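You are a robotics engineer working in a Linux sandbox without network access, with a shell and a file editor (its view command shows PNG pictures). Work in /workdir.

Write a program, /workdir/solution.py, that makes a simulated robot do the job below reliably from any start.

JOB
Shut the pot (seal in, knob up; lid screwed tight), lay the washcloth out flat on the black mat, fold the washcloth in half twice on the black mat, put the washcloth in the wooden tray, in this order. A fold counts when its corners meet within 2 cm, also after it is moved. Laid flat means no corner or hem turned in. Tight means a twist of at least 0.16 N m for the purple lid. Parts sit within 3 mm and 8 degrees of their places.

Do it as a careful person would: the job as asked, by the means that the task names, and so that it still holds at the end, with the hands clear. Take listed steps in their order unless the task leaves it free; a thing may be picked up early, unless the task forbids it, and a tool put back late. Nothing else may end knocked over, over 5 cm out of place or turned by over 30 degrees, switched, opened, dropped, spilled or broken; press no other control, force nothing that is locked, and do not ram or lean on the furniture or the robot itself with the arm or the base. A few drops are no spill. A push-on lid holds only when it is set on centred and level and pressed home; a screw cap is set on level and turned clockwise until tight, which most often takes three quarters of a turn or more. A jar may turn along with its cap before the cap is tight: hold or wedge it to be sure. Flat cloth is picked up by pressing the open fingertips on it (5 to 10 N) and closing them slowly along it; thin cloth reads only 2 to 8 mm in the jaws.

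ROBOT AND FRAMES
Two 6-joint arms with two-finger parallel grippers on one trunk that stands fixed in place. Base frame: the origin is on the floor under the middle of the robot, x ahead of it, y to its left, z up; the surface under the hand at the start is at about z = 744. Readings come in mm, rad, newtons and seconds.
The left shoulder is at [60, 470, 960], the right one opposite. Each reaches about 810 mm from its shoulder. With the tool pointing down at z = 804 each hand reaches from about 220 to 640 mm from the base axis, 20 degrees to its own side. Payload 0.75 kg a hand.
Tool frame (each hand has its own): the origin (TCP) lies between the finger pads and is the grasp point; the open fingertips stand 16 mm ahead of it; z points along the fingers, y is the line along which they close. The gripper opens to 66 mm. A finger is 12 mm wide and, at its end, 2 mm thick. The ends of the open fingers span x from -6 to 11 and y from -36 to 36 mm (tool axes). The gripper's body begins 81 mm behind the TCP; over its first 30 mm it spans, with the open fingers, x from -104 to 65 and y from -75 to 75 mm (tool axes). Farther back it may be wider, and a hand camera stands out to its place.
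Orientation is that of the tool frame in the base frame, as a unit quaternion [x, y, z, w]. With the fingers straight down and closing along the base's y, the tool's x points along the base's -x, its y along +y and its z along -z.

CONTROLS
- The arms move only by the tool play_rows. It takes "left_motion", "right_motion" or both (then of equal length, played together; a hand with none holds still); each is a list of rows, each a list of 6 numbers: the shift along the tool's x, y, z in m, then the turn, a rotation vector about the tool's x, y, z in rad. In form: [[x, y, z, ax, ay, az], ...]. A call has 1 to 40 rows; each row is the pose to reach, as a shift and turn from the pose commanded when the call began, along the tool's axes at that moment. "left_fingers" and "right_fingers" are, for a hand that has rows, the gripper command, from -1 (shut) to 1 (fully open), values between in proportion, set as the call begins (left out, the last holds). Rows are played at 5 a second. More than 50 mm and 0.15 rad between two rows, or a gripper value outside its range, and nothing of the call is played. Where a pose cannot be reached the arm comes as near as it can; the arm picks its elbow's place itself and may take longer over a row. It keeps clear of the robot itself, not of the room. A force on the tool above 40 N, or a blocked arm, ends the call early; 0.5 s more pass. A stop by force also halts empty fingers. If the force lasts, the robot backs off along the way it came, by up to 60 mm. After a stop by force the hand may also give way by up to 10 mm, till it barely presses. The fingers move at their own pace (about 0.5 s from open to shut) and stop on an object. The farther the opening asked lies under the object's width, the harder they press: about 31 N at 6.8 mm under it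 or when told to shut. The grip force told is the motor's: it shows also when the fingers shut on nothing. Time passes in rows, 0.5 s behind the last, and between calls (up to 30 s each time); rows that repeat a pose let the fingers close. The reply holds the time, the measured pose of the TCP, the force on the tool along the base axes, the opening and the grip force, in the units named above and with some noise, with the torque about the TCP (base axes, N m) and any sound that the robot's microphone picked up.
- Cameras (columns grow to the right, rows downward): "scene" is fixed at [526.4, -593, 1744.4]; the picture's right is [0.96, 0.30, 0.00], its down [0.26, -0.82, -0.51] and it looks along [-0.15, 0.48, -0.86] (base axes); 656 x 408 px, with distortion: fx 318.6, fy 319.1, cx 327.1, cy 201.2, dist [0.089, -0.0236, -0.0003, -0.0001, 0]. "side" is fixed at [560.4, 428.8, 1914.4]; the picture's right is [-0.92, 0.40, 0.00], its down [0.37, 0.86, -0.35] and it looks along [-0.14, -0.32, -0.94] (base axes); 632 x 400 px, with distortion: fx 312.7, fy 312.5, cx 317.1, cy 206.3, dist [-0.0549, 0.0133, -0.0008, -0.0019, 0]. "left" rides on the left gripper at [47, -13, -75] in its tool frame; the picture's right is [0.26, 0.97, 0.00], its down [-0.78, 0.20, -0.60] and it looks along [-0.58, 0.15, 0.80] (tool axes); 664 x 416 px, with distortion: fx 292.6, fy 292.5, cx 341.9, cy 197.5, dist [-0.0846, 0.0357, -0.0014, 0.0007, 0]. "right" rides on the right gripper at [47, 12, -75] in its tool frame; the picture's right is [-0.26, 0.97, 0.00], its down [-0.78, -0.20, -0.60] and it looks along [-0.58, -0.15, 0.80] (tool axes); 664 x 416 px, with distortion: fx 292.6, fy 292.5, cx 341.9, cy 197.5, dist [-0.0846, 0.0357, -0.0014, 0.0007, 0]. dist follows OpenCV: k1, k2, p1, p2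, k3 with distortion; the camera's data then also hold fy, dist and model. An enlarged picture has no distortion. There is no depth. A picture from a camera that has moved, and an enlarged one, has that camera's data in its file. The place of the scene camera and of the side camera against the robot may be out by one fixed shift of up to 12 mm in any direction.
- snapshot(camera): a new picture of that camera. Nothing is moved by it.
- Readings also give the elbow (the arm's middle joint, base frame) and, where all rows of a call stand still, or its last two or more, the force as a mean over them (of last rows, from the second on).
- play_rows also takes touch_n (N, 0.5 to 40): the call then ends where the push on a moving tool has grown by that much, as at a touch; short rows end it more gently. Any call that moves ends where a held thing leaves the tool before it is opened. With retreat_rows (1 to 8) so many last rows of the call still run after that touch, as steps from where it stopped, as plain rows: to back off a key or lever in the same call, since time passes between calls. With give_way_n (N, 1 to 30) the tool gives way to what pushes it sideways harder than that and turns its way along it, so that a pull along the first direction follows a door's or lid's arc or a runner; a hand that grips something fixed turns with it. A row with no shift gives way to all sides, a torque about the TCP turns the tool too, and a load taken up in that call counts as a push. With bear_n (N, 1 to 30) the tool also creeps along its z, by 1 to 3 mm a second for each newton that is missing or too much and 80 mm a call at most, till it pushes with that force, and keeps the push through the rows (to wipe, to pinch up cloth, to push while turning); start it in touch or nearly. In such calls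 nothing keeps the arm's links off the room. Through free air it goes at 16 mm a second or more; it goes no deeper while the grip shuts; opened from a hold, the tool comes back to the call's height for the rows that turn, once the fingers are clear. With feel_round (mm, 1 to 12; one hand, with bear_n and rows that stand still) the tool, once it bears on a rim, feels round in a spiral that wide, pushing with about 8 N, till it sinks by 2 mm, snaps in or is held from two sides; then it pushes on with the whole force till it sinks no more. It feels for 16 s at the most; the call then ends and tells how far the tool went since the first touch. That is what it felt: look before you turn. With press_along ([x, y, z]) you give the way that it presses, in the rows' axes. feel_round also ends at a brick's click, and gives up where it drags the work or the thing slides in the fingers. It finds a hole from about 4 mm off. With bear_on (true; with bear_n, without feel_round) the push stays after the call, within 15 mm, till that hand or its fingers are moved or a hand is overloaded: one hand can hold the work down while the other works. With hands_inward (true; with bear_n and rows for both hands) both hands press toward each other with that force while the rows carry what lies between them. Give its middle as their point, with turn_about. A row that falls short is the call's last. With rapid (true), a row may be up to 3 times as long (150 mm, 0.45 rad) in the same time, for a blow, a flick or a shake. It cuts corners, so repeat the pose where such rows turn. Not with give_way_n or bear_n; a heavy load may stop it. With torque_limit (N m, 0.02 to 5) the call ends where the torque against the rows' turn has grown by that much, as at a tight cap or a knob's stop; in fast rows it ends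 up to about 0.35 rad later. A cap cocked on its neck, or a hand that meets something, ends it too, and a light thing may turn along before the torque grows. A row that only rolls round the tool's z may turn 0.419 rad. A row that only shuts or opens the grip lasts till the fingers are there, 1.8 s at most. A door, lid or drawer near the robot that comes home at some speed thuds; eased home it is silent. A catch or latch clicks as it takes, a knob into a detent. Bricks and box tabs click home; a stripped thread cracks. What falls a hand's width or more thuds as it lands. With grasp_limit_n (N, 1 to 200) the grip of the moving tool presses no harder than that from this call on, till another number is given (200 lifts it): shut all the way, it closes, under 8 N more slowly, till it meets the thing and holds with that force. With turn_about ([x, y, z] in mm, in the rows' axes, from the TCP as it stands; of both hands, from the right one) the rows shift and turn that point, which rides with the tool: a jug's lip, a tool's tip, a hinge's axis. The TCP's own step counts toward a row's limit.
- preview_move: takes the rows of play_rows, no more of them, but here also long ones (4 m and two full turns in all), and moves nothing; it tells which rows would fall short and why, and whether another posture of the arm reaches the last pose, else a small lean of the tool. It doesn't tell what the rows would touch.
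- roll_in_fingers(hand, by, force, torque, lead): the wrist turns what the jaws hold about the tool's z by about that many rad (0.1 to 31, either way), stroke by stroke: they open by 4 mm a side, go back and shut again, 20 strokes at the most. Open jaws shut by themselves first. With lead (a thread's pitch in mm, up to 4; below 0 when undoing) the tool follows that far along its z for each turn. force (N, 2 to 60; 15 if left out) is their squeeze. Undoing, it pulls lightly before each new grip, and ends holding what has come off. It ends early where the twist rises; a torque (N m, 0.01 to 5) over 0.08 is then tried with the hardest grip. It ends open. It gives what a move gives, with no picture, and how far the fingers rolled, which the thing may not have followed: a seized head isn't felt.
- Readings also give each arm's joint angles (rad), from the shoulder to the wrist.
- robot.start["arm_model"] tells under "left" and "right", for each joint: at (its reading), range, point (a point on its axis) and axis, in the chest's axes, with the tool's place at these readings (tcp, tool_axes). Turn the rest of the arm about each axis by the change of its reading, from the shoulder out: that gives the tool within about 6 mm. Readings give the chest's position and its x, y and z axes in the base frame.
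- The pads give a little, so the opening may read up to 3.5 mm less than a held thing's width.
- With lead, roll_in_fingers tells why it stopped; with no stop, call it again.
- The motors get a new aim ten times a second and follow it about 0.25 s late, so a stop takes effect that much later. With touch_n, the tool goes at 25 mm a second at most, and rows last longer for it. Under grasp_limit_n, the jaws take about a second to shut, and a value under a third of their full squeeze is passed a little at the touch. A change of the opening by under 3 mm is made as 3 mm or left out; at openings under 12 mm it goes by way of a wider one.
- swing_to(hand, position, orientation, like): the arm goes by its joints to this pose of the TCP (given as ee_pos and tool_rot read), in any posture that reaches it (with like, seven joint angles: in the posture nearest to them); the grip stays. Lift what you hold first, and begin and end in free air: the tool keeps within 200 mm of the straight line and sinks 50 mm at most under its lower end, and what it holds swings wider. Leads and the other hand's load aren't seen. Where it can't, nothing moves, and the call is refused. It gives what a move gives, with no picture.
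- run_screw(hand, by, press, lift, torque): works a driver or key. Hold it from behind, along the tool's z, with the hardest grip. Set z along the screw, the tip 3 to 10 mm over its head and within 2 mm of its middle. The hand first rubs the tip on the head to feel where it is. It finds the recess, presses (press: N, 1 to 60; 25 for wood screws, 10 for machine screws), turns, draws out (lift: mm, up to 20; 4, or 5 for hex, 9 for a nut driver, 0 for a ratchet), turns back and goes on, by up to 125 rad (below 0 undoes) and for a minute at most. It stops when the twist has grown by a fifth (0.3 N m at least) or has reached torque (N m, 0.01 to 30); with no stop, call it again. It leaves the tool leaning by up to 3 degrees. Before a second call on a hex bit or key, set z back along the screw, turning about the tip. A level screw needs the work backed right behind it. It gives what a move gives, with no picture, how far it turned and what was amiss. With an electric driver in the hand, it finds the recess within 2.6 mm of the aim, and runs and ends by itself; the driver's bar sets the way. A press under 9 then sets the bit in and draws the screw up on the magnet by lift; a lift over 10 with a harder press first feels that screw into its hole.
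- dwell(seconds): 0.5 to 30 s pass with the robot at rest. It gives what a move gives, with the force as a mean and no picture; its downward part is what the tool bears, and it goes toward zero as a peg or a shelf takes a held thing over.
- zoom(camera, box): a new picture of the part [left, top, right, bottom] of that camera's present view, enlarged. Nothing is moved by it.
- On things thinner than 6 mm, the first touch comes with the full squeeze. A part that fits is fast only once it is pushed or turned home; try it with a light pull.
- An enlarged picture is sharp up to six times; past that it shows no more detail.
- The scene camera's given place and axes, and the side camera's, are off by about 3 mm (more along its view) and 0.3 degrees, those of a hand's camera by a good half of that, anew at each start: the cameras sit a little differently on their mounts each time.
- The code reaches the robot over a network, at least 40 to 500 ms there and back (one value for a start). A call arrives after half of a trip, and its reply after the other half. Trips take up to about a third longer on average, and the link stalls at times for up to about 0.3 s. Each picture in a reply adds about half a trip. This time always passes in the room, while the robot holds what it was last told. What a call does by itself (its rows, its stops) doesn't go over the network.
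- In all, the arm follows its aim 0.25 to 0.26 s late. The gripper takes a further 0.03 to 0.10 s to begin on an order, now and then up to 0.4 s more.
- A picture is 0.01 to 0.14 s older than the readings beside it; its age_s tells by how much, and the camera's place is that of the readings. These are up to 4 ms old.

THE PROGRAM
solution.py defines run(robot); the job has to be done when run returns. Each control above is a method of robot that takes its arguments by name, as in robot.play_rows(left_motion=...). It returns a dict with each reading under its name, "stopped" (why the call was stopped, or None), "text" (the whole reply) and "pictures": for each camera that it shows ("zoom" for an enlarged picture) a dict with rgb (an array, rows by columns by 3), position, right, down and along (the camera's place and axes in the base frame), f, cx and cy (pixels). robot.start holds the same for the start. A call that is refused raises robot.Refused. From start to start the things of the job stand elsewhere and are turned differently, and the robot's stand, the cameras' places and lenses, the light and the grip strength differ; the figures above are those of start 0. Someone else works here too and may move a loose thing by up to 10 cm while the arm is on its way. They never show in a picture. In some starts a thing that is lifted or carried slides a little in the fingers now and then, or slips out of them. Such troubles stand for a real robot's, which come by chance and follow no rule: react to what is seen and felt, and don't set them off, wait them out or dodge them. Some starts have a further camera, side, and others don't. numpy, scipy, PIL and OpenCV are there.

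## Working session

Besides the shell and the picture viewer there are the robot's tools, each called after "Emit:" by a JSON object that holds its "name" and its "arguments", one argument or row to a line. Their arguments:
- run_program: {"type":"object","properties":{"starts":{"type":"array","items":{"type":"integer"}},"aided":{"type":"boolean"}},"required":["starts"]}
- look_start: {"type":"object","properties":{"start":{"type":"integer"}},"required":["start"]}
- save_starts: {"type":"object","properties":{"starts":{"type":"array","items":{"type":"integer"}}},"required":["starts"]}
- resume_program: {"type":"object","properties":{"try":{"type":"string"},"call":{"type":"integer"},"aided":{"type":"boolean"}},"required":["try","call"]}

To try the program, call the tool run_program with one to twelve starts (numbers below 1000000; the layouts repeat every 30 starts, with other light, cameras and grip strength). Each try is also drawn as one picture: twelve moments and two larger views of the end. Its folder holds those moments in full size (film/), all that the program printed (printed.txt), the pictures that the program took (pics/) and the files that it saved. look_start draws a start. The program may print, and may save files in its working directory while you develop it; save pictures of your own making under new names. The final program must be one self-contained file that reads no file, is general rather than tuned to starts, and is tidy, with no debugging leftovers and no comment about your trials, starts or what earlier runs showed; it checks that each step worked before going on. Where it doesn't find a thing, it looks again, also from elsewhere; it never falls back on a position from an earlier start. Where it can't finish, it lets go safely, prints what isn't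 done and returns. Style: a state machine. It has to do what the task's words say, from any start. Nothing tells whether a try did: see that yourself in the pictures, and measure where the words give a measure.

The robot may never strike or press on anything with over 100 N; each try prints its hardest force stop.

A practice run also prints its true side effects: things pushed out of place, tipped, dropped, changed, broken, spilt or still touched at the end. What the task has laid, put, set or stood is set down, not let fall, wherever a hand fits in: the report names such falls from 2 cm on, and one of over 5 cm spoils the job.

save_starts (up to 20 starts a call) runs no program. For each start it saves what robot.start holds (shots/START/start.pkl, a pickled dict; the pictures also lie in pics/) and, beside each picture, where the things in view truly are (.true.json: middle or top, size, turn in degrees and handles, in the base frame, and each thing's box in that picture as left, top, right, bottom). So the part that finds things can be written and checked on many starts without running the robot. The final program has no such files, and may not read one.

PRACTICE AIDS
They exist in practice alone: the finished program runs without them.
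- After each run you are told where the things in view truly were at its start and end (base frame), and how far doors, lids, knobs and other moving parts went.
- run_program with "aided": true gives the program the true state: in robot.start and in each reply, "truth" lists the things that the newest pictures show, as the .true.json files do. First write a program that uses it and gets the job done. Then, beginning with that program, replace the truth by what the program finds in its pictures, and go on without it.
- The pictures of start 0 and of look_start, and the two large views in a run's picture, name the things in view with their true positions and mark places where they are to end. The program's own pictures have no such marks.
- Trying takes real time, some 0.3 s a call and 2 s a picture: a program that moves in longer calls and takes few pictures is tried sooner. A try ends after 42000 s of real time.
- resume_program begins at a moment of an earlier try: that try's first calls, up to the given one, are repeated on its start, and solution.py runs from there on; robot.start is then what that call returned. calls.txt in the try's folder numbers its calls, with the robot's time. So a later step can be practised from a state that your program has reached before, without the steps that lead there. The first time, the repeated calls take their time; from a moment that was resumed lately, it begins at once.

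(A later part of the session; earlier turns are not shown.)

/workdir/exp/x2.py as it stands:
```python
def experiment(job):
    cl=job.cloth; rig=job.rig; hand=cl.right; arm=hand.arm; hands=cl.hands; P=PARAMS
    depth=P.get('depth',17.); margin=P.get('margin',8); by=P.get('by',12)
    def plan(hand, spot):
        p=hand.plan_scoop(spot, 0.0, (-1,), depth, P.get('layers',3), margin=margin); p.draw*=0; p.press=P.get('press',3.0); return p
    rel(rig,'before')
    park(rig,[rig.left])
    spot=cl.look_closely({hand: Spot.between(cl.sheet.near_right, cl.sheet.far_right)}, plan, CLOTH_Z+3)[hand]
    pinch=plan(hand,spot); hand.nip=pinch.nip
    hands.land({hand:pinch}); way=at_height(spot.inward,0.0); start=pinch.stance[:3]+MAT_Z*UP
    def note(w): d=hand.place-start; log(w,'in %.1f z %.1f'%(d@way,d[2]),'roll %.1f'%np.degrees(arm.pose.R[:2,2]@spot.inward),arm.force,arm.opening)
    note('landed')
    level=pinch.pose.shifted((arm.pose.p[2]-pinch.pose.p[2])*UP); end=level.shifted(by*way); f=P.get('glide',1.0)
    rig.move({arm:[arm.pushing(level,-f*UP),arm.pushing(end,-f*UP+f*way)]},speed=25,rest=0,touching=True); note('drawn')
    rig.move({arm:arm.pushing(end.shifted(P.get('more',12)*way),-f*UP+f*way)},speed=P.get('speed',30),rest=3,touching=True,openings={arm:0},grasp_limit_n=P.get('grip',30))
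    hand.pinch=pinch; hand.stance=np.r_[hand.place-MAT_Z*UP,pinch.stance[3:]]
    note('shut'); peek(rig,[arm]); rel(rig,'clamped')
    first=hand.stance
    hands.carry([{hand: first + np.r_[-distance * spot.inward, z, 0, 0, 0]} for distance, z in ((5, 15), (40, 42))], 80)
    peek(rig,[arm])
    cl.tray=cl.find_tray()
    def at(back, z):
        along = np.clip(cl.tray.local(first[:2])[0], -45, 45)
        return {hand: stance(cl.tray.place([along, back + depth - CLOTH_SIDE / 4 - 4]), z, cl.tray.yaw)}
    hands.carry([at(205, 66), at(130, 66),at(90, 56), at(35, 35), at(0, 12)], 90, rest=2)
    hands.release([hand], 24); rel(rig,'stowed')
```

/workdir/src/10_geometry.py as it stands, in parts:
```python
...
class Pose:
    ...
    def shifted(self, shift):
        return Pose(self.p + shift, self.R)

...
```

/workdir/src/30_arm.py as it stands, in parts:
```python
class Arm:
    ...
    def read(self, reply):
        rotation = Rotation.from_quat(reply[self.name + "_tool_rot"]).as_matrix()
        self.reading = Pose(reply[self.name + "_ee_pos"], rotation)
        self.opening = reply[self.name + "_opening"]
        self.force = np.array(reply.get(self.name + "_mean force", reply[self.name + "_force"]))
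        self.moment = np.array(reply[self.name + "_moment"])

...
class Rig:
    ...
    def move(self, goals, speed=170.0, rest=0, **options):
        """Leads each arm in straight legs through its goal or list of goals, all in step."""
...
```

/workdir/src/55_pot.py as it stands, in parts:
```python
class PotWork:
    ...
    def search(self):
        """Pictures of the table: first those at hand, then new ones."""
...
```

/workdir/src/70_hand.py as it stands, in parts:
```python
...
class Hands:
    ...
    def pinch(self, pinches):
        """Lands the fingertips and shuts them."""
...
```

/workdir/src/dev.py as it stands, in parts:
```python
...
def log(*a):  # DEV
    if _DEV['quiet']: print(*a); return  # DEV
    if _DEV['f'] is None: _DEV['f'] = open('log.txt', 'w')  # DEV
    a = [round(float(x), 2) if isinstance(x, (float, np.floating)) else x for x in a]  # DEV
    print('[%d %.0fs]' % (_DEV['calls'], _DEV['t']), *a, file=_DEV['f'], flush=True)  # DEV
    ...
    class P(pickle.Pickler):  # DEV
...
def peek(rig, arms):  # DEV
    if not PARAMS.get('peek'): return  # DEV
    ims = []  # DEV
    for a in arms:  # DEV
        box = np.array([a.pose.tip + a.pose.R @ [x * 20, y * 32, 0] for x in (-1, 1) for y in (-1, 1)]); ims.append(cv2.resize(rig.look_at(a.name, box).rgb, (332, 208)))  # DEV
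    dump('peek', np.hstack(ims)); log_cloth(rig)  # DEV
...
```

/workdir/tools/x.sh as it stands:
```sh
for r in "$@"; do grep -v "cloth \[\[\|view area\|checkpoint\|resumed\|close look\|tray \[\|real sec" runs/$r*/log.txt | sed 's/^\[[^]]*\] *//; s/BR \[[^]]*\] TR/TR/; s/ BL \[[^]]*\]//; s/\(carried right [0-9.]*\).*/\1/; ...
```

Emit:
{"name": "resume_program", "arguments": {
  "try": "192_start93",
  "call": 249,
  "aided": true
}}

```text
start 93: the program ran to its end; ended at 438 s after 18 calls; force stops 0; side effects: none; picture: runs/202_start93/film.png
truly, at the start (base frame, mm): body butter pot middle [446.0, 355.0, 766.0], turned 69.0 degrees; white seal middle [415.0, 537.0, 746.0], turned -52.0 degrees; purple lid middle [506.0, 480.0, 751.0], turned 1.0 degrees; washcloth middle [615.0, 383.0, 757.0], its own corners [[627.0, 353.0, 745.0], [673.0, 286.0, 741.0], [544.0, 415.0, 745.0], [616.0, 527.0, 743.0]], 33% lying open; black mat top [590.0, 0.0, 744.0], turned -90.0 degrees; cloth tray top [541.0, -382.0, 746.0], turned -90.0 degrees
truly, at the end (base frame, mm): body butter pot middle [446.0, 355.0, 766.0], turned 69.0 degrees; white seal middle [415.0, 537.0, 746.0], turned -52.0 degrees; purple lid middle [500.0, 468.0, 750.0], turned -23.0 degrees; washcloth middle [491.0, -387.0, 750.0], its own corners [[550.0, -311.0, 750.0], [562.0, -328.0, 762.0], [555.0, -308.0, 752.0], [550.0, -306.0, 752.0]], 27% lying open; black mat top [590.0, 0.0, 744.0], turned -90.0 degrees; cloth tray top [541.0, -382.0, 746.0], turned -90.0 degrees; wooden tray middle [541.0, -382.0, 754.0], turned -90.0 degrees
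```

Emit:
{"name": "resume_program", "arguments": {
  "try": "192_start93",
  "call": 249,
  "aided": true
}}

```text
start 93: the program ran to its end; ended at 438 s after 18 calls; force stops 0; side effects: none; picture: runs/203_start93/film.png
truly, at the start (base frame, mm): body butter pot middle [446.0, 355.0, 766.0], turned 69.0 degrees; white seal middle [415.0, 537.0, 746.0], turned -52.0 degrees; purple lid middle [506.0, 480.0, 751.0], turned 1.0 degrees; washcloth middle [615.0, 383.0, 757.0], its own corners [[627.0, 353.0, 745.0], [673.0, 286.0, 741.0], [544.0, 415.0, 745.0], [616.0, 527.0, 743.0]], 33% lying open; black mat top [590.0, 0.0, 744.0], turned -90.0 degrees; cloth tray top [541.0, -382.0, 746.0], turned -90.0 degrees
truly, at the end (base frame, mm): body butter pot middle [446.0, 355.0, 766.0], turned 69.0 degrees; white seal middle [415.0, 537.0, 746.0], turned -52.0 degrees; purple lid middle [500.0, 468.0, 750.0], turned -23.0 degrees; washcloth middle [491.0, -386.0, 750.0], its own corners [[550.0, -309.0, 749.0], [565.0, -330.0, 760.0], [556.0, -307.0, 752.0], [552.0, -306.0, 751.0]], 27% lying open; black mat top [590.0, 0.0, 744.0], turned -90.0 degrees; cloth tray top [541.0, -382.0, 746.0], turned -90.0 degrees; wooden tray middle [541.0, -382.0, 754.0], turned -90.0 degrees
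```

Emit:
{"name": "resume_program", "arguments": {
  "try": "192_start93",
  "call": 249,
  "aided": true
}}

```text
start 93: the program ran to its end; ended at 438 s after 18 calls; force stops 0; side effects: none; picture: runs/204_start93/film.png
truly, at the start (base frame, mm): body butter pot middle [446.0, 355.0, 766.0], turned 69.0 degrees; white seal middle [415.0, 537.0, 746.0], turned -52.0 degrees; purple lid middle [506.0, 480.0, 751.0], turned 1.0 degrees; washcloth middle [615.0, 383.0, 757.0], its own corners [[627.0, 353.0, 745.0], [673.0, 286.0, 741.0], [544.0, 415.0, 745.0], [616.0, 527.0, 743.0]], 33% lying open; black mat top [590.0, 0.0, 744.0], turned -90.0 degrees; cloth tray top [541.0, -382.0, 746.0], turned -90.0 degrees
truly, at the end (base frame, mm): body butter pot middle [446.0, 355.0, 766.0], turned 69.0 degrees; white seal middle [415.0, 537.0, 746.0], turned -52.0 degrees; purple lid middle [500.0, 468.0, 750.0], turned -23.0 degrees; washcloth middle [496.0, -379.0, 750.0], its own corners [[562.0, -312.0, 749.0], [567.0, -315.0, 762.0], [567.0, -308.0, 752.0], [563.0, -307.0, 751.0]], 26% lying open; black mat top [590.0, 0.0, 744.0], turned -90.0 degrees; cloth tray top [541.0, -382.0, 746.0], turned -90.0 degrees; wooden tray middle [541.0, -382.0, 754.0], turned -90.0 degrees
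```

```bash
cd /workdir && sh tools/x.sh 202 203 204
```

```text
VAR 0 {'depth': 13, 'margin': 10, 'by': 5, 'more': 12, 'glide': 1.5}
REL before TR-BR [0,5,2] TL-BL [-3,8,-8] BL-BR [9,-5,11] ALL 16.2 
landed in 0.2 z 1.8 roll 11.3 [1.5 0.9 6.2] 23.0
drawn in 11.1 z 3.3 roll 11.3 [-8.4 -7.1  1.9] 23.0
shut in 22.6 z 3.6 roll 11.4 [-8.2 -8.7  1.7] 3.5
REL clamped TR-BR [0,6,2] TL-BL [-9,18,-8] BL-BR [14,-13,11] ALL 25.3 
carried right 3.5
carried right 3.5
REL stowed TR-BR [0,5,2] TL-BL [-7,20,-10] BL-BR [12,-17,12] ALL 27.0 
VAR 1 {'depth': 13, 'margin': 10, 'by': 5, 'more': 12, 'glide': 1.5, 'grip': 6, 'speed': 15}
REL before TR-BR [0,5,2] TL-BL [-3,8,-8] BL-BR [9,-5,11] ALL 16.2 
landed in 0.1 z 1.8 roll 11.6 [2.1 1.4 6.1] 23.0
drawn in 11.5 z 4.0 roll 11.6 [-8.5 -7.1  1.9] 23.0
shut in 23.7 z 7.0 roll 11.8 [-3.5 -4.3  2.8] 3.0
REL clamped TR-BR [1,6,2] TL-BL [-4,13,-8] BL-BR [11,-8,11] ALL 19.4 
carried right 3.0
carried right 3.0
REL stowed TR-BR [2,3,2] TL-BL [-9,23,-8] BL-BR [15,-21,11] ALL 28.7 
VAR 2 {'depth': 16, 'margin': 9, 'by': 3, 'more': 12, 'glide': 2.5}
REL before TR-BR [0,5,2] TL-BL [-3,8,-8] BL-BR [9,-5,11] ALL 16.2 
landed in -1.2 z 1.8 roll 10.4 [-1.  -1.4  6.3] 25.6
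drawn in 8.7 z 1.9 roll 10.5 [-6.8 -8.4  2.3] 25.7
shut in 18.2 z 4.0 roll 10.6 [-8.4 -9.9  4.5] 3.6
REL clamped TR-BR [1,6,2] TL-BL [-3,9,-9] BL-BR [9,-4,12] ALL 16.2 
carried right 3.5
carried right 3.5
REL stowed TR-BR [1,5,2] TL-BL [0,7,-10] BL-BR [5,-3,13] ALL 14.2 
```

```bash
cd /workdir; echo "['205', dict(depth=16,margin=9,by=3,more=12,glide=3.7), dict(depth=17,margin=8,by=0,more=12,glide=3.2)]" > queue.txt
```

```text
(no output)
```

Emit:
{"name": "resume_program", "arguments": {
  "try": "192_start93",
  "call": 249,
  "aided": true
}}

```text
start 93: the program ran to its end; ended at 439 s after 18 calls; force stops 0; side effects: none; picture: runs/205_start93/film.png
truly, at the start (base frame, mm): body butter pot middle [446.0, 355.0, 766.0], turned 69.0 degrees; white seal middle [415.0, 537.0, 746.0], turned -52.0 degrees; purple lid middle [506.0, 480.0, 751.0], turned 1.0 degrees; washcloth middle [615.0, 383.0, 757.0], its own corners [[627.0, 353.0, 745.0], [673.0, 286.0, 741.0], [544.0, 415.0, 745.0], [616.0, 527.0, 743.0]], 33% lying open; black mat top [590.0, 0.0, 744.0], turned -90.0 degrees; cloth tray top [541.0, -382.0, 746.0], turned -90.0 degrees
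truly, at the end (base frame, mm): body butter pot middle [446.0, 355.0, 766.0], turned 69.0 degrees; white seal middle [415.0, 537.0, 746.0], turned -52.0 degrees; purple lid middle [500.0, 468.0, 750.0], turned -23.0 degrees; washcloth middle [494.0, -383.0, 750.0], its own corners [[555.0, -309.0, 749.0], [567.0, -325.0, 763.0], [562.0, -308.0, 753.0], [556.0, -304.0, 751.0]], 27% lying open; black mat top [590.0, 0.0, 744.0], turned -90.0 degrees; cloth tray top [541.0, -382.0, 746.0], turned -90.0 degrees; wooden tray middle [541.0, -382.0, 754.0], turned -90.0 degrees
```

Emit:
{"name": "resume_program", "arguments": {
  "try": "192_start93",
  "call": 249,
  "aided": true
}}

```text
start 93: the program ran to its end; ended at 439 s after 18 calls; force stops 0; side effects: none; picture: runs/206_start93/film.png
truly, at the start (base frame, mm): body butter pot middle [446.0, 355.0, 766.0], turned 69.0 degrees; white seal middle [415.0, 537.0, 746.0], turned -52.0 degrees; purple lid middle [506.0, 480.0, 751.0], turned 1.0 degrees; washcloth middle [615.0, 383.0, 757.0], its own corners [[627.0, 353.0, 745.0], [673.0, 286.0, 741.0], [544.0, 415.0, 745.0], [616.0, 527.0, 743.0]], 33% lying open; black mat top [590.0, 0.0, 744.0], turned -90.0 degrees; cloth tray top [541.0, -382.0, 746.0], turned -90.0 degrees
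truly, at the end (base frame, mm): body butter pot middle [446.0, 355.0, 766.0], turned 69.0 degrees; white seal middle [415.0, 537.0, 746.0], turned -52.0 degrees; purple lid middle [500.0, 468.0, 750.0], turned -23.0 degrees; washcloth middle [497.0, -383.0, 750.0], its own corners [[563.0, -313.0, 749.0], [571.0, -328.0, 762.0], [569.0, -312.0, 752.0], [565.0, -309.0, 751.0]], 27% lying open; black mat top [590.0, 0.0, 744.0], turned -90.0 degrees; cloth tray top [541.0, -382.0, 746.0], turned -90.0 degrees; wooden tray middle [541.0, -382.0, 754.0], turned -90.0 degrees
```

```bash
cd /workdir && sh tools/x.sh 205 206; echo "['207', dict(depth=16,margin=9,by=3,more=12,glide=3.2)]" > queue.txt
```

```text
VAR 0 {'depth': 16, 'margin': 9, 'by': 3, 'more': 12, 'glide': 3.7}
REL before TR-BR [0,5,2] TL-BL [-3,8,-8] BL-BR [9,-5,11] ALL 16.2 
landed in -0.3 z 1.8 roll 10.6 [3.8 2.4 5.9] 25.4
drawn in 19.1 z 1.9 roll 11.0 [-6.7 -7.1  2.4] 24.6
shut in 23.9 z 2.1 roll 10.9 [-8.  -9.4  3.7] 8.7
REL clamped TR-BR [1,6,3] TL-BL [-3,8,-8] BL-BR [10,-4,12] ALL 16.2 
carried right 8.5
carried right 8.5
REL stowed TR-BR [1,5,2] TL-BL [-5,17,-10] BL-BR [12,-16,14] ALL 26.6 
VAR 1 {'depth': 17, 'margin': 8, 'by': 0, 'more': 12, 'glide': 3.2}
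REL before TR-BR [0,5,2] TL-BL [-3,8,-8] BL-BR [9,-5,11] ALL 16.2 
landed in -1.0 z 1.8 roll 10.4 [6.4 4.8 7.9] 25.5
drawn in 13.4 z 2.8 roll 10.9 [-5.  -5.6 -0.1] 24.6
shut in 18.7 z 3.1 roll 10.9 [-8.6 -9.8  4.5] 3.0
REL clamped TR-BR [1,5,2] TL-BL [-1,13,-8] BL-BR [8,-9,11] ALL 18.1 
carried right 3.0
carried right 2.9
REL stowed TR-BR [2,4,2] TL-BL [-2,16,-10] BL-BR [8,-15,13] ALL 22.8 
```

Emit:
{"name": "resume_program", "arguments": {
  "try": "192_start99",
  "call": 267,
  "aided": true
}}

```text
start 99: the program ran to its end; ended at 494 s after 11 calls; force stops 0; side effects: none; picture: runs/207_start99/film.png
truly, at the start (base frame, mm): body butter pot middle [306.0, 319.0, 766.0], turned -93.0 degrees; white seal middle [394.0, 351.0, 746.0], turned 6.0 degrees; purple lid middle [368.0, 487.0, 750.0], turned 169.0 degrees; washcloth middle [550.0, 413.0, 762.0], its own corners [[563.0, 410.0, 741.0], [593.0, 322.0, 746.0], [496.0, 465.0, 741.0], [568.0, 547.0, 744.0]], 24% lying open; black mat top [490.0, 50.0, 744.0], turned -90.0 degrees; cloth tray top [534.0, -301.0, 746.0], turned -90.0 degrees
truly, at the end (base frame, mm): body butter pot middle [306.0, 319.0, 766.0], turned -93.0 degrees; white seal middle [394.0, 351.0, 746.0], turned 6.0 degrees; purple lid middle [368.0, 487.0, 750.0], turned 169.0 degrees; washcloth middle [400.0, 11.0, 749.0], its own corners [[453.0, 93.0, 754.0], [441.0, 102.0, 747.0], [448.0, 96.0, 756.0], [441.0, 92.0, 757.0]], 26% lying open; black mat top [490.0, 50.0, 744.0], turned -90.0 degrees; cloth tray top [534.0, -301.0, 746.0], turned -90.0 degrees; wooden tray middle [534.0, -301.0, 754.0], turned -90.0 degrees
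EXC
```

```bash
cd /workdir && sh tools/x.sh 207
```

```text
VAR 0 {'depth': 16, 'margin': 9, 'by': 3, 'more': 12, 'glide': 3.2}
REL before TR-BR [-12,9,-6] TL-BL [8,3,1] BL-BR [-13,-1,3] ALL 16.2 
landed in 1.2 z 0.0 roll 10.6 [ 3.3  2.2 10.9] 25.2
drawn in 3.0 z 0.2 roll 10.5 [-4.8 -8.6  6.3] 25.8
shut in 15.7 z -0.2 roll 10.7 [-3.8 -8.5  4.8] 0.0
REL clamped TR-BR [-12,9,-7] TL-BL [7,3,0] BL-BR [-12,0,2] ALL 16.6 
carried right 0.0
Traceback (most recent call last):
  File "solution.py", line 253, in dev_run
    if 'experiment' in globals(): return experiment(job)  # DEV
                                         ~~~~~~~~~~^^^^^
  File "solution.py", line 2508, in experiment
    hands.carry([{hand: first + np.r_[-distance * spot.inward, z, 0, 0, 0]} for distance, z in ((5, 15), (40, 42))], 80)
    ~~~~~~~~~~~^^^^^^^^^^^^^^^^^^^^^^^^^^^^^^^^^^^^^^^^^^^^^^^^^^^^^^^^^^^^^^^^^^^^^^^^^^^^^^^^^^^^^^^^^^^^^^^^^^^^^^^^^
  File "solution.py", line 1710, in carry
    raise Trouble("the cloth slipped or the hand was stopped")
<run_path>.Trouble: the cloth slipped or the hand was stopped
```

```bash
cd /workdir && ls runs/207_start99 runs/204_start93; grep "REL\|close look" runs/207_start99/log.txt; python3 - <<'E'
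import cv2,glob,numpy as np
rows=[]
for r in ('207_start99','204_start93'):
    fs=sorted(glob.glob('runs/%s/d*.jpg'%r))[:3]
    ims=[cv2.imread(f) for f in fs]; ims=[cv2.resize(i,(int(i.shape[1]*300/i.shape[0]),300)) for i in ims]
    rows.append(np.hstack(ims))
w=max(r.shape[1] for r in rows)
cv2.imwrite('viz/a.png',np.vstack([np.pad(r,((0,0),(0,w-r.shape[1]),(0,0))) for r in rows]))
E
```

```text
runs/204_start93:
calls.txt
d253_view.jpg
d258_peek.jpg
d261_peek.jpg
film
film.png
lags.pkl
log.txt
pics
pics.pkl
printed.txt
solution.py

runs/207_start99:
calls.txt
d271_view.jpg
d276_peek.jpg
film
film.png
lags.pkl
log.txt
pics
pics.pkl
printed.txt
solution.py
[268 477s] REL before BR [455,78,10] TR-BR [-12,9,-6] BL [442,77,13] TL-BL [8,3,1] BL-BR [-13,-1,3] ALL 16.2 xy 15.0
[271 484s]   close look right [419.2 -66.2] [  3.7 -11.8] err [ -19.  -154.8]
[277 492s] REL clamped BR [455,78,10] TR-BR [-12,9,-7] BL [443,78,12] TL-BL [7,3,0] BL-BR [-12,0,2] ALL 16.6 xy 15.0
```

View /workdir/viz/a.png

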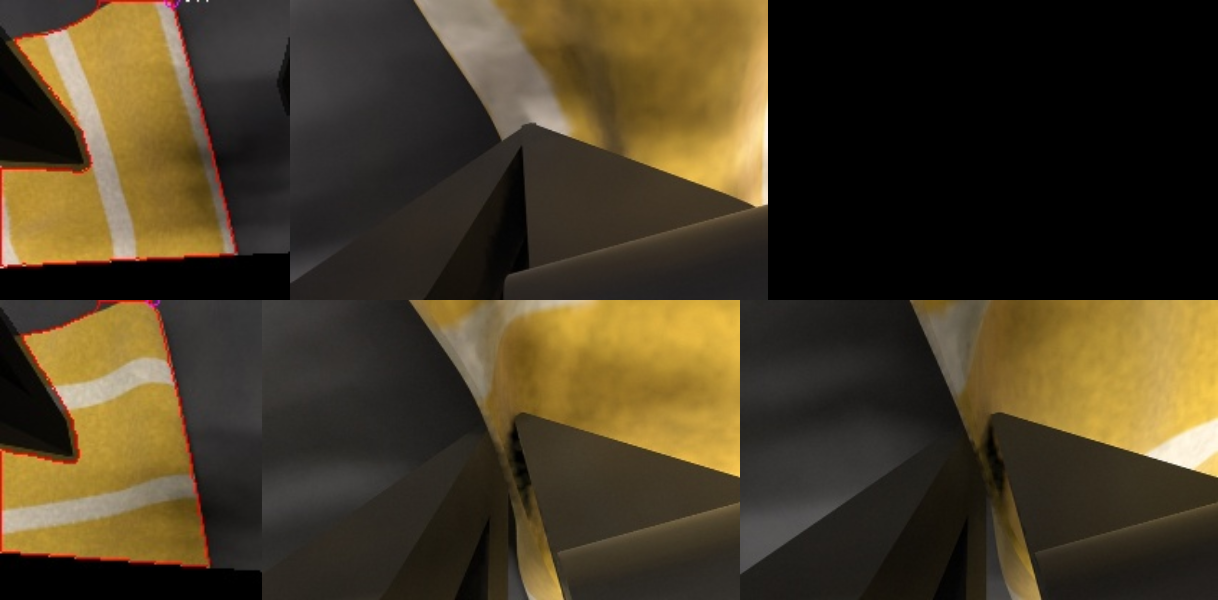

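```bash
cd /workdir && python3 - <<'E'
s=open('exp/x2.py').read()
a=s.index("    level=pinch.pose"); b=s.index("hand.pinch=pinch; hand.stance")
s=s[:a]+'''    landed=hand.place; aim=arm.aim
    for k in range(6):
        short=by-(hand.place-landed)@way
        if short<1.5: break
        aim=aim.shifted(max(short,3)*way); rig.move({arm:aim},speed=25,rest=1,touching=True); note('crept')
    if P.get('see'): peek(rig,[arm])
    rig.move({arm:aim.shifted(P.get('more',12)*way)},speed=P.get('speed',30),rest=3,touching=True,openings={arm:0},grasp_limit_n=P.get('grip',30))
    '''+s[b:]
open('exp/x3.py','w').write(s)
E
echo "['208', dict(depth=17,margin=9,by=4,more=12,layers=1.5,see=1), dict(depth=17,margin=9,by=4,more=12,layers=1.5,see=1)]" > queue.txt; ./mk 'peek=1,keep=0,queue=1' exp/x3.py
```

```text
(no output)
```

Emit:
{"name": "resume_program", "arguments": {
  "try": "192_start99",
  "call": 267,
  "aided": true
}}

```text
start 99: the program ran to its end; ended at 496 s after 14 calls; force stops 0; side effects: none; picture: runs/208_start99/film.png
truly, at the start (base frame, mm): body butter pot middle [306.0, 319.0, 766.0], turned -93.0 degrees; white seal middle [394.0, 351.0, 746.0], turned 6.0 degrees; purple lid middle [368.0, 487.0, 750.0], turned 169.0 degrees; washcloth middle [550.0, 413.0, 762.0], its own corners [[563.0, 410.0, 741.0], [593.0, 322.0, 746.0], [496.0, 465.0, 741.0], [568.0, 547.0, 744.0]], 24% lying open; black mat top [490.0, 50.0, 744.0], turned -90.0 degrees; cloth tray top [534.0, -301.0, 746.0], turned -90.0 degrees
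truly, at the end (base frame, mm): body butter pot middle [306.0, 319.0, 766.0], turned -93.0 degrees; white seal middle [394.0, 351.0, 746.0], turned 6.0 degrees; purple lid middle [368.0, 487.0, 750.0], turned 169.0 degrees; washcloth middle [400.0, 10.0, 749.0], its own corners [[453.0, 93.0, 754.0], [441.0, 102.0, 747.0], [448.0, 96.0, 757.0], [440.0, 93.0, 757.0]], 27% lying open; black mat top [490.0, 50.0, 744.0], turned -90.0 degrees; cloth tray top [534.0, -301.0, 746.0], turned -90.0 degrees; wooden tray middle [534.0, -301.0, 754.0], turned -90.0 degrees
EXC
```

Emit:
{"name": "resume_program", "arguments": {
  "try": "192_start93",
  "call": 249,
  "aided": true
}}

```text
start 93: the program ran to its end; ended at 439 s after 20 calls; force stops 0; side effects: none; picture: runs/209_start93/film.png
truly, at the start (base frame, mm): body butter pot middle [446.0, 355.0, 766.0], turned 69.0 degrees; white seal middle [415.0, 537.0, 746.0], turned -52.0 degrees; purple lid middle [506.0, 480.0, 751.0], turned 1.0 degrees; washcloth middle [615.0, 383.0, 757.0], its own corners [[627.0, 353.0, 745.0], [673.0, 286.0, 741.0], [544.0, 415.0, 745.0], [616.0, 527.0, 743.0]], 33% lying open; black mat top [590.0, 0.0, 744.0], turned -90.0 degrees; cloth tray top [541.0, -382.0, 746.0], turned -90.0 degrees
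truly, at the end (base frame, mm): body butter pot middle [446.0, 355.0, 766.0], turned 69.0 degrees; white seal middle [415.0, 537.0, 746.0], turned -52.0 degrees; purple lid middle [500.0, 468.0, 750.0], turned -23.0 degrees; washcloth middle [500.0, -375.0, 750.0], its own corners [[564.0, -306.0, 749.0], [570.0, -307.0, 762.0], [570.0, -302.0, 752.0], [565.0, -301.0, 751.0]], 27% lying open; black mat top [590.0, 0.0, 744.0], turned -90.0 degrees; cloth tray top [541.0, -382.0, 746.0], turned -90.0 degrees; wooden tray middle [541.0, -382.0, 754.0], turned -90.0 degrees
```

```bash
cd /workdir && sh tools/x.sh 208 209 | grep -v "^  \|Traceback"
```

```text
VAR 0 {'depth': 17, 'margin': 9, 'by': 4, 'more': 12, 'layers': 1.5, 'see': 1}
REL before TR-BR [-12,9,-6] TL-BL [8,3,1] BL-BR [-13,-1,3] ALL 16.2 
landed in 0.6 z 0.3 roll 5.2 [0.9 0.3 6. ] 26.2
crept in 1.1 z 0.5 roll 5.0 [-2.3 -4.9  8.8] 25.8
crept in 1.8 z 0.3 roll 4.9 [-5.9 -8.6  8.4] 25.5
crept in 4.1 z 0.4 roll 4.9 [-5.  -8.9  7.7] 25.5
shut in 13.6 z 1.1 roll 5.1 [-5.8 -9.4  9.8] 0.0
REL clamped TR-BR [-12,9,-7] TL-BL [8,4,0] BL-BR [-13,0,2] ALL 16.6 
carried right 0.0
<run_path>.Trouble: the cloth slipped or the hand was stopped

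VAR 1 {'depth': 17, 'margin': 9, 'by': 4, 'more': 12, 'layers': 1.5, 'see': 1}
REL before TR-BR [0,5,2] TL-BL [-3,8,-8] BL-BR [9,-5,11] ALL 16.2 
landed in 0.8 z 2.9 roll 5.4 [7.2 6.5 9. ] 25.7
crept in 1.7 z 3.2 roll 5.1 [4.7 2.7 7.7] 25.4
crept in 4.5 z 2.9 roll 5.0 [-7.1 -8.3  6.4] 25.6
shut in 11.3 z 7.1 roll 5.1 [-6.2 -9.4  8.2] 3.0
REL clamped TR-BR [1,5,2] TL-BL [-3,9,-8] BL-BR [9,-6,11] ALL 16.3 
carried right 3.0
carried right 3.0
REL stowed TR-BR [1,5,2] TL-BL [0,5,-10] BL-BR [6,-1,13] ALL 14.4 
```

```bash
cd /workdir && cat > tools/dd.py <<'E'
import cv2,glob,numpy as np,sys,os
H=int(os.environ.get('H',220)); N=int(os.environ.get('N',4)); rows=[]
for r in sys.argv[1:]:
    fs=sorted(glob.glob('runs/%s*/d*.jpg'%r))[int(os.environ.get('S',0)):N]
    ims=[cv2.imread(f) for f in fs]; ims=[cv2.resize(i,(int(i.shape[1]*H/i.shape[0]),H)) for i in ims]
    rows.append(np.hstack(ims))
w=max(r.shape[1] for r in rows)
cv2.imwrite('viz/a.png',np.vstack([np.pad(r,((0,0),(0,w-r.shape[1]),(0,0))) for r in rows]))
E
python3 tools/dd.py 208 209; grep "close look" runs/208*/log.txt; grep -A14 "STATE stow 1" runs/192_start99/log.txt | grep -v "cloth \[\|view" | cut -c1-170
```

```text
[271 484s]   close look right [419.2 -66.2] [  3.7 -11.8] err [ -19.  -154.8]
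[266 474s] STATE stow 1
[267 477s] checkpoint 267_stow
[271 483s] tray [ 533.1 -313.5] 0.0 1.26
[273 488s]   close look right [419.2 -66.2] [  3.7 -11.7] err [ -19.  -154.7]
[275 493s]   landed right [421.6 -73.6   2.8] off [ 0.   1.9 -0.2] yaw 17.46 lean [-3.1  9.8] roll 9.58 [-11.  -13.9  17. ]
[276 494s]   shut right 0.0 moved [ 2.3  3.6 -0.7] roll 9.75 [-5.8 -9.5 13.1]
[282 500s]   close look right [422.9 -77.9] [-0.5  1.5] err [ -20.5 -153.2]
[284 504s]   landed right [420.6 -70.7   2.8] off [ 1.5  4.  -0.1] yaw 17.46 lean [-2.8  8.8] roll 8.52 [ -9.2 -13.7  14.8]
[285 506s]   shut right 2.0 moved [ 3.   4.6 -0.3] roll 8.6 [-5.2 -8.5 11.4]
```

View /workdir/viz/a.png

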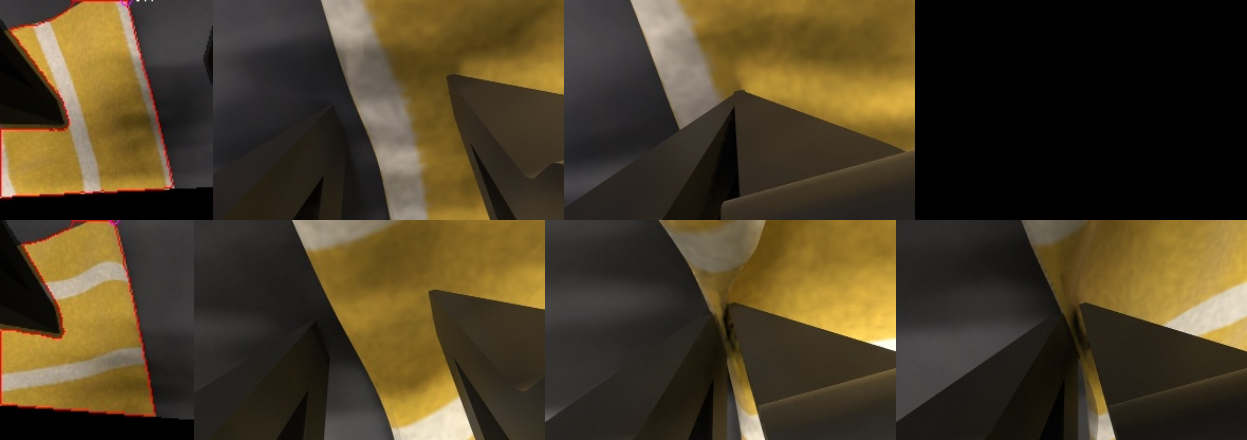

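```bash
cd /workdir && echo "['210', dict(depth=18,margin=13,by=10,more=18,layers=1.5,see=1,press=2), dict(depth=24,margin=10,by=8,more=19,layers=2,see=1,press=2)]" > queue.txt
```

```text
(no output)
```

Emit:
{"name": "resume_program", "arguments": {
  "try": "192_start99",
  "call": 267,
  "aided": true
}}

```text
start 99: the program ran to its end; ended at 507 s after 21 calls; force stops 0; side effects: none; picture: runs/210_start99/film.png
truly, at the start (base frame, mm): body butter pot middle [306.0, 319.0, 766.0], turned -93.0 degrees; white seal middle [394.0, 351.0, 746.0], turned 6.0 degrees; purple lid middle [368.0, 487.0, 750.0], turned 169.0 degrees; washcloth middle [550.0, 413.0, 762.0], its own corners [[563.0, 410.0, 741.0], [593.0, 322.0, 746.0], [496.0, 465.0, 741.0], [568.0, 547.0, 744.0]], 24% lying open; black mat top [490.0, 50.0, 744.0], turned -90.0 degrees; cloth tray top [534.0, -301.0, 746.0], turned -90.0 degrees
truly, at the end (base frame, mm): body butter pot middle [306.0, 319.0, 766.0], turned -93.0 degrees; white seal middle [394.0, 351.0, 746.0], turned 6.0 degrees; purple lid middle [368.0, 487.0, 750.0], turned 169.0 degrees; washcloth middle [475.0, -273.0, 751.0], its own corners [[543.0, -204.0, 754.0], [531.0, -194.0, 766.0], [537.0, -197.0, 765.0], [531.0, -202.0, 763.0]], 27% lying open; black mat top [490.0, 50.0, 744.0], turned -90.0 degrees; cloth tray top [534.0, -301.0, 746.0], turned -90.0 degrees; wooden tray middle [534.0, -301.0, 754.0], turned -90.0 degrees
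```

Emit:
{"name": "resume_program", "arguments": {
  "try": "192_start99",
  "call": 267,
  "aided": true
}}

```text
start 99: the program ran to its end; ended at 507 s after 21 calls; force stops 0; side effects: none; picture: runs/211_start99/film.png
truly, at the start (base frame, mm): body butter pot middle [306.0, 319.0, 766.0], turned -93.0 degrees; white seal middle [394.0, 351.0, 746.0], turned 6.0 degrees; purple lid middle [368.0, 487.0, 750.0], turned 169.0 degrees; washcloth middle [550.0, 413.0, 762.0], its own corners [[563.0, 410.0, 741.0], [593.0, 322.0, 746.0], [496.0, 465.0, 741.0], [568.0, 547.0, 744.0]], 24% lying open; black mat top [490.0, 50.0, 744.0], turned -90.0 degrees; cloth tray top [534.0, -301.0, 746.0], turned -90.0 degrees
truly, at the end (base frame, mm): body butter pot middle [306.0, 319.0, 766.0], turned -93.0 degrees; white seal middle [394.0, 351.0, 746.0], turned 6.0 degrees; purple lid middle [368.0, 487.0, 750.0], turned 169.0 degrees; washcloth middle [489.0, -282.0, 751.0], its own corners [[558.0, -207.0, 753.0], [551.0, -203.0, 756.0], [570.0, -228.0, 752.0], [561.0, -223.0, 752.0]], 27% lying open; black mat top [490.0, 50.0, 744.0], turned -90.0 degrees; cloth tray top [534.0, -301.0, 746.0], turned -90.0 degrees; wooden tray middle [534.0, -301.0, 754.0], turned -90.0 degrees
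```

```bash
cd /workdir && sh tools/x.sh 210 211 | grep -v "^  \|Traceback"; S=1 python3 tools/dd.py 210 211
```

```text
VAR 0 {'depth': 18, 'margin': 13, 'by': 10, 'more': 18, 'layers': 1.5, 'see': 1, 'press': 2}
REL before TR-BR [-12,9,-6] TL-BL [8,3,1] BL-BR [-13,-1,3] ALL 16.2 
landed in 0.4 z 0.4 roll 4.3 [2.1 1.8 6.1] 30.9
crept in 2.9 z 0.7 roll 3.8 [-4.4 -8.9  6.1] 30.6
crept in 8.4 z 0.5 roll 3.8 [-4.5 -9.1  5.5] 30.6
crept in 9.9 z 0.6 roll 3.8 [-4.6 -8.4  6.2] 30.6
shut in 29.0 z 2.1 roll 3.7 [-2.6 -7.4  5.2] 1.7
REL clamped TR-BR [-11,9,-8] TL-BL [7,4,1] BL-BR [-12,-1,2] ALL 16.3 
carried right 1.7
carried right 1.4
REL stowed TR-BR [-12,10,12] TL-BL [6,5,2] BL-BR [-12,2,9] ALL 19.7 
VAR 1 {'depth': 24, 'margin': 10, 'by': 8, 'more': 19, 'layers': 2, 'see': 1, 'press': 2}
REL before TR-BR [-12,9,-6] TL-BL [8,3,1] BL-BR [-13,-1,3] ALL 16.2 
landed in 0.6 z -0.2 roll 5.1 [3.9 3.7 8.9] 34.0
crept in 2.5 z -0.2 roll 5.1 [ -6.1 -10.    6.4] 34.0
crept in 6.0 z -0.1 roll 5.1 [-6.  -7.4  5.7] 34.0
crept in 8.8 z -0.2 roll 5.1 [-4.8 -8.5  6.2] 34.0
shut in 23.1 z 1.4 roll 4.6 [ -5.1 -10.2   7.1] 3.1
REL clamped TR-BR [-15,13,-4] TL-BL [8,1,0] BL-BR [-4,-2,2] ALL 24.4 
carried right 3.1
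carried right 3.1
REL stowed TR-BR [-7,4,3] TL-BL [9,-5,0] BL-BR [3,-16,-1] ALL 31.7 
```

View /workdir/viz/a.png

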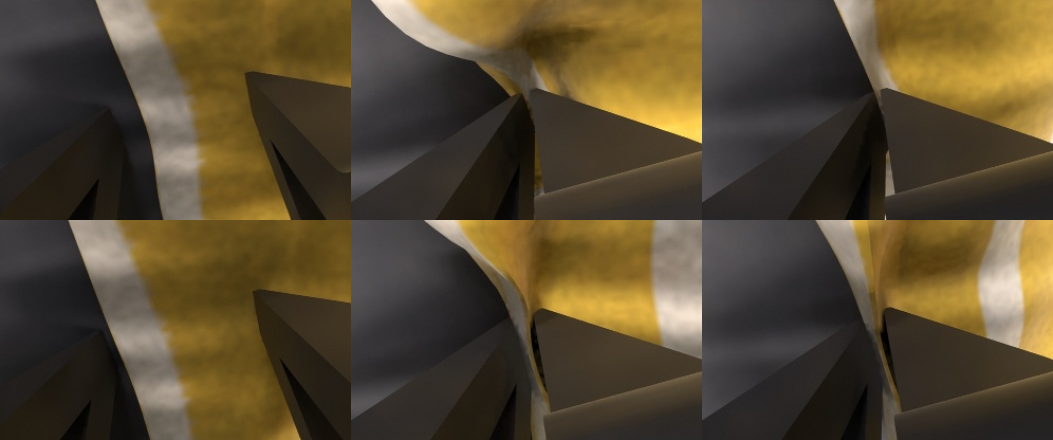

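```bash
cd /workdir; cat > tools/st5.py <<'E'
import glob,re,sys,numpy as np
np.set_printoptions(precision=0,suppress=True)
a=np.array([[np.cos(.25),np.sin(.25)],[-np.sin(.25),np.cos(.25)]])
def parse(l):
    v={k:np.array(eval(x)) for k,x in re.findall(r'(TR-BR|TL-BL|BL-BR) (\[[^]]*\])',l)}
    m=re.search(r'ALL ([\d.]+)',l); v['ALL']=float(m.group(1)) if m else 99; return v
for r in sys.argv[1:]:
  for f in sorted(glob.glob('runs/%s_*/log.txt'%r)):
    cur=None
    for l in open(f):
        if 'REL placed' in l:
            if cur: print(cur)
            v=parse(l); cur=None
            if 'BL-BR' in v: cur='%s placed B %3.0f,%3.0f t %3.0f,%3.0f'%(f[5:-8].replace('start',''),*(a@v['BL-BR'][:2]),*(a@v['TR-BR'][:2]))
        elif cur and 'REL fold2' in l:
            v=parse(l)
            if 'BL-BR' in v: cur+=' | B %3.0f,%3.0f T %3.0f,%3.0f t %3.0f,%3.0f ALL %2.0f'%(*(a@v['BL-BR'][:2]),*(a@(v['BL-BR']+v['TL-BL'])[:2]),*(a@v['TR-BR'][:2]),v['ALL'])
        elif cur and 'shut right' in l: cur+=' o'+l.split()[4]
        elif cur and 'REL stowed' in l:
            v=parse(l); print(cur,'| B',v.get('BL-BR',[0,0])[:2],'ALL %2.0f'%v['ALL']); cur=None
        elif cur and 'TROUBLE' in l: print(cur,'X'); cur=None
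E
python3 tools/st5.py 183 192
```

```text
183_30 placed B -19, 14 t  -3, 10 | B -12, 28 T -23, 17 t  -4, 18 ALL 34 o4.8 | B [-8 15] ALL 26
183_32 placed B   9, -2 t  -2,  8 | B  14,  2 T  10, 10 t  -1,  8 ALL 17 o3.9 | B [11  2] ALL 16
183_34 placed B -12,-14 t  -3,  1 | B  -9, -1 T -10,  2 t  -5,  9 ALL 15 X
183_34 placed B  -9, -3 t  -6, 11 | B  -7,  1 T  -8,  3 t  -6, 13 ALL 18 o3.4 | B [  5 -12] ALL 27
183_36 placed B   7,-14 t   3,  0 | B  11, -9 T   7,  2 t   3,  0 ALL 15 o0.0 o2.5 | B [ 16 -14] ALL 22
183_37 placed B  -7,  2 t  -6, 10 | B  -6, 11 T -10, 11 t  -9, 16 ALL 18 o2.7 | B [-5 12] ALL 16
183_39 placed B   0, -7 t  -4,  5 | B   4, -1 T  -2,  1 t  -4,  5 ALL 11 o5.0 | B [2 0] ALL  9
183_41 placed B  -2, -9 t  -7,  2 | B   1, -2 T  -4,  1 t  -6,  2 ALL  9 o8.7 | B [-4 -1] ALL  6
183_42 placed B  -6,  1 t -11,  9 | B  -3, 11 T  -8, 13 t -16, 19 ALL 24 o3.1 | B [2 0] ALL 20
183_42 placed B  -6, -5 t  -5,  6 | B  -4,  3 T  -4,  6 t  -6, 11 ALL 16 o4.9 | B [-10   6] ALL 21
183_43 placed B  -3,  2 t  -7,  8 | B   2,  9 T   1, 10 t  -3, 10 ALL 13 o4.6 | B [ 10 -10] ALL 22
183_43 placed B  -8, -4 t  -8,  8 | B  -5,  6 T -15,  8 t  -8, 10 ALL 18 o2.9 | B [ 15 -19] ALL 40
183_43 placed B -14, -3 t  -9, 10 | B  -9,  6 T  -6, -0 t  -9, 10 ALL 16 o3.1 | B [ 0 -8] ALL 18
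183_44 placed B   6,-15 t   1, -1 | B   8, -9 T   4, -0 t   1,  1 ALL 13 o2.2 o3.1 | B [  7 -11] ALL 14
183_45 placed B  12,-18 t   6, -1 | B  14,-10 T  10,  2 t   5, -0 ALL 20 o6.5 | B [ 8 -7] ALL 15
183_47 placed B  -7, -7 t  -3,  4 | B  -3,  1 T  -8,  5 t  -4,  7 ALL 10 o5.5 | B [-5 -5] ALL 13
192_101 placed B  -5,  6 t  -6, 12 | B   1, 10 T  -1, 13 t  -5, 12 ALL 13 o6.3 | B [3 6] ALL  9
192_103 placed B -13,  4 t  -5, 10 | B  -6, 14 T  -6, 17 t  -5, 10 ALL 18 o8.1 | B [2 1] ALL 11
192_107 placed B  -3,-14 t  -2,  1 | B   1, -3 T  -4,  3 t  -3,  8 ALL 12 X
192_107 placed B -10, 12 t  -7, 13 | B  -9, 16 T -10, 21 t -10, 19 ALL 23 o4.1 | B [-3  6] ALL 12
192_113 placed B  -5, -8 t  -3,  4 | B  -4,  2 T  -7,  4 t  -3,  4 ALL 14 o4.9 | B [-10   1] ALL 14
192_72 placed B -10,  4 t -14, 12 | B  -7, 15 T -10, 14 t -16, 22 ALL 27 X
192_72 placed B  -9, 20 t  -6, 21 | B  -5, 24 T  -6, 27 t -12, 26 ALL 29 X
192_72 placed B -15,  2 t  -7, 14 | B  -9, 10 T  -8, 11 t  -8, 18 ALL 20 o4.2 | B [-2  4] ALL 14
192_90 placed B -16, -1 t -13, 11 | B -16, 11 T -17, 11 t -19, 19 ALL 27 o6.3 | B [-15   6] ALL 21
192_93 placed B   7,-15 t   3,  1 | B   7, -7 T   7,  1 t   1,  5 ALL 16 o1.6 o2.1 o3.9 | B [ -3 -30] ALL 40
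192_93 placed B -12, -5 t -12,  8 | B  -9,  5 T -10, 10 t -16, 19 ALL 25 o3.9 | B [ -9 -18] ALL 35
192_94 placed B  -6,  5 t  -5,  6 | B  -6, 15 T  -6, 16 t  -7, 15 ALL 17 o4.7 | B [-2  7] ALL  8
192_95 placed B  -5,  8 t  -8, 13 | B  -6, 19 T  -8, 21 t -11, 22 ALL 25 o5.0 | B [3 4] ALL  9
192_99 placed B -12, -9 t  -9, 10 | B -13,  2 T  -4,  3 t  -9, 12 ALL 16 o0.0 o2.0 o3.7 | B [  1 -19] ALL 32
192_99 placed B -10,  1 t  -5, 10 | B  -5,  6 T  -7, 10 t  -5, 10 ALL 20 X
```

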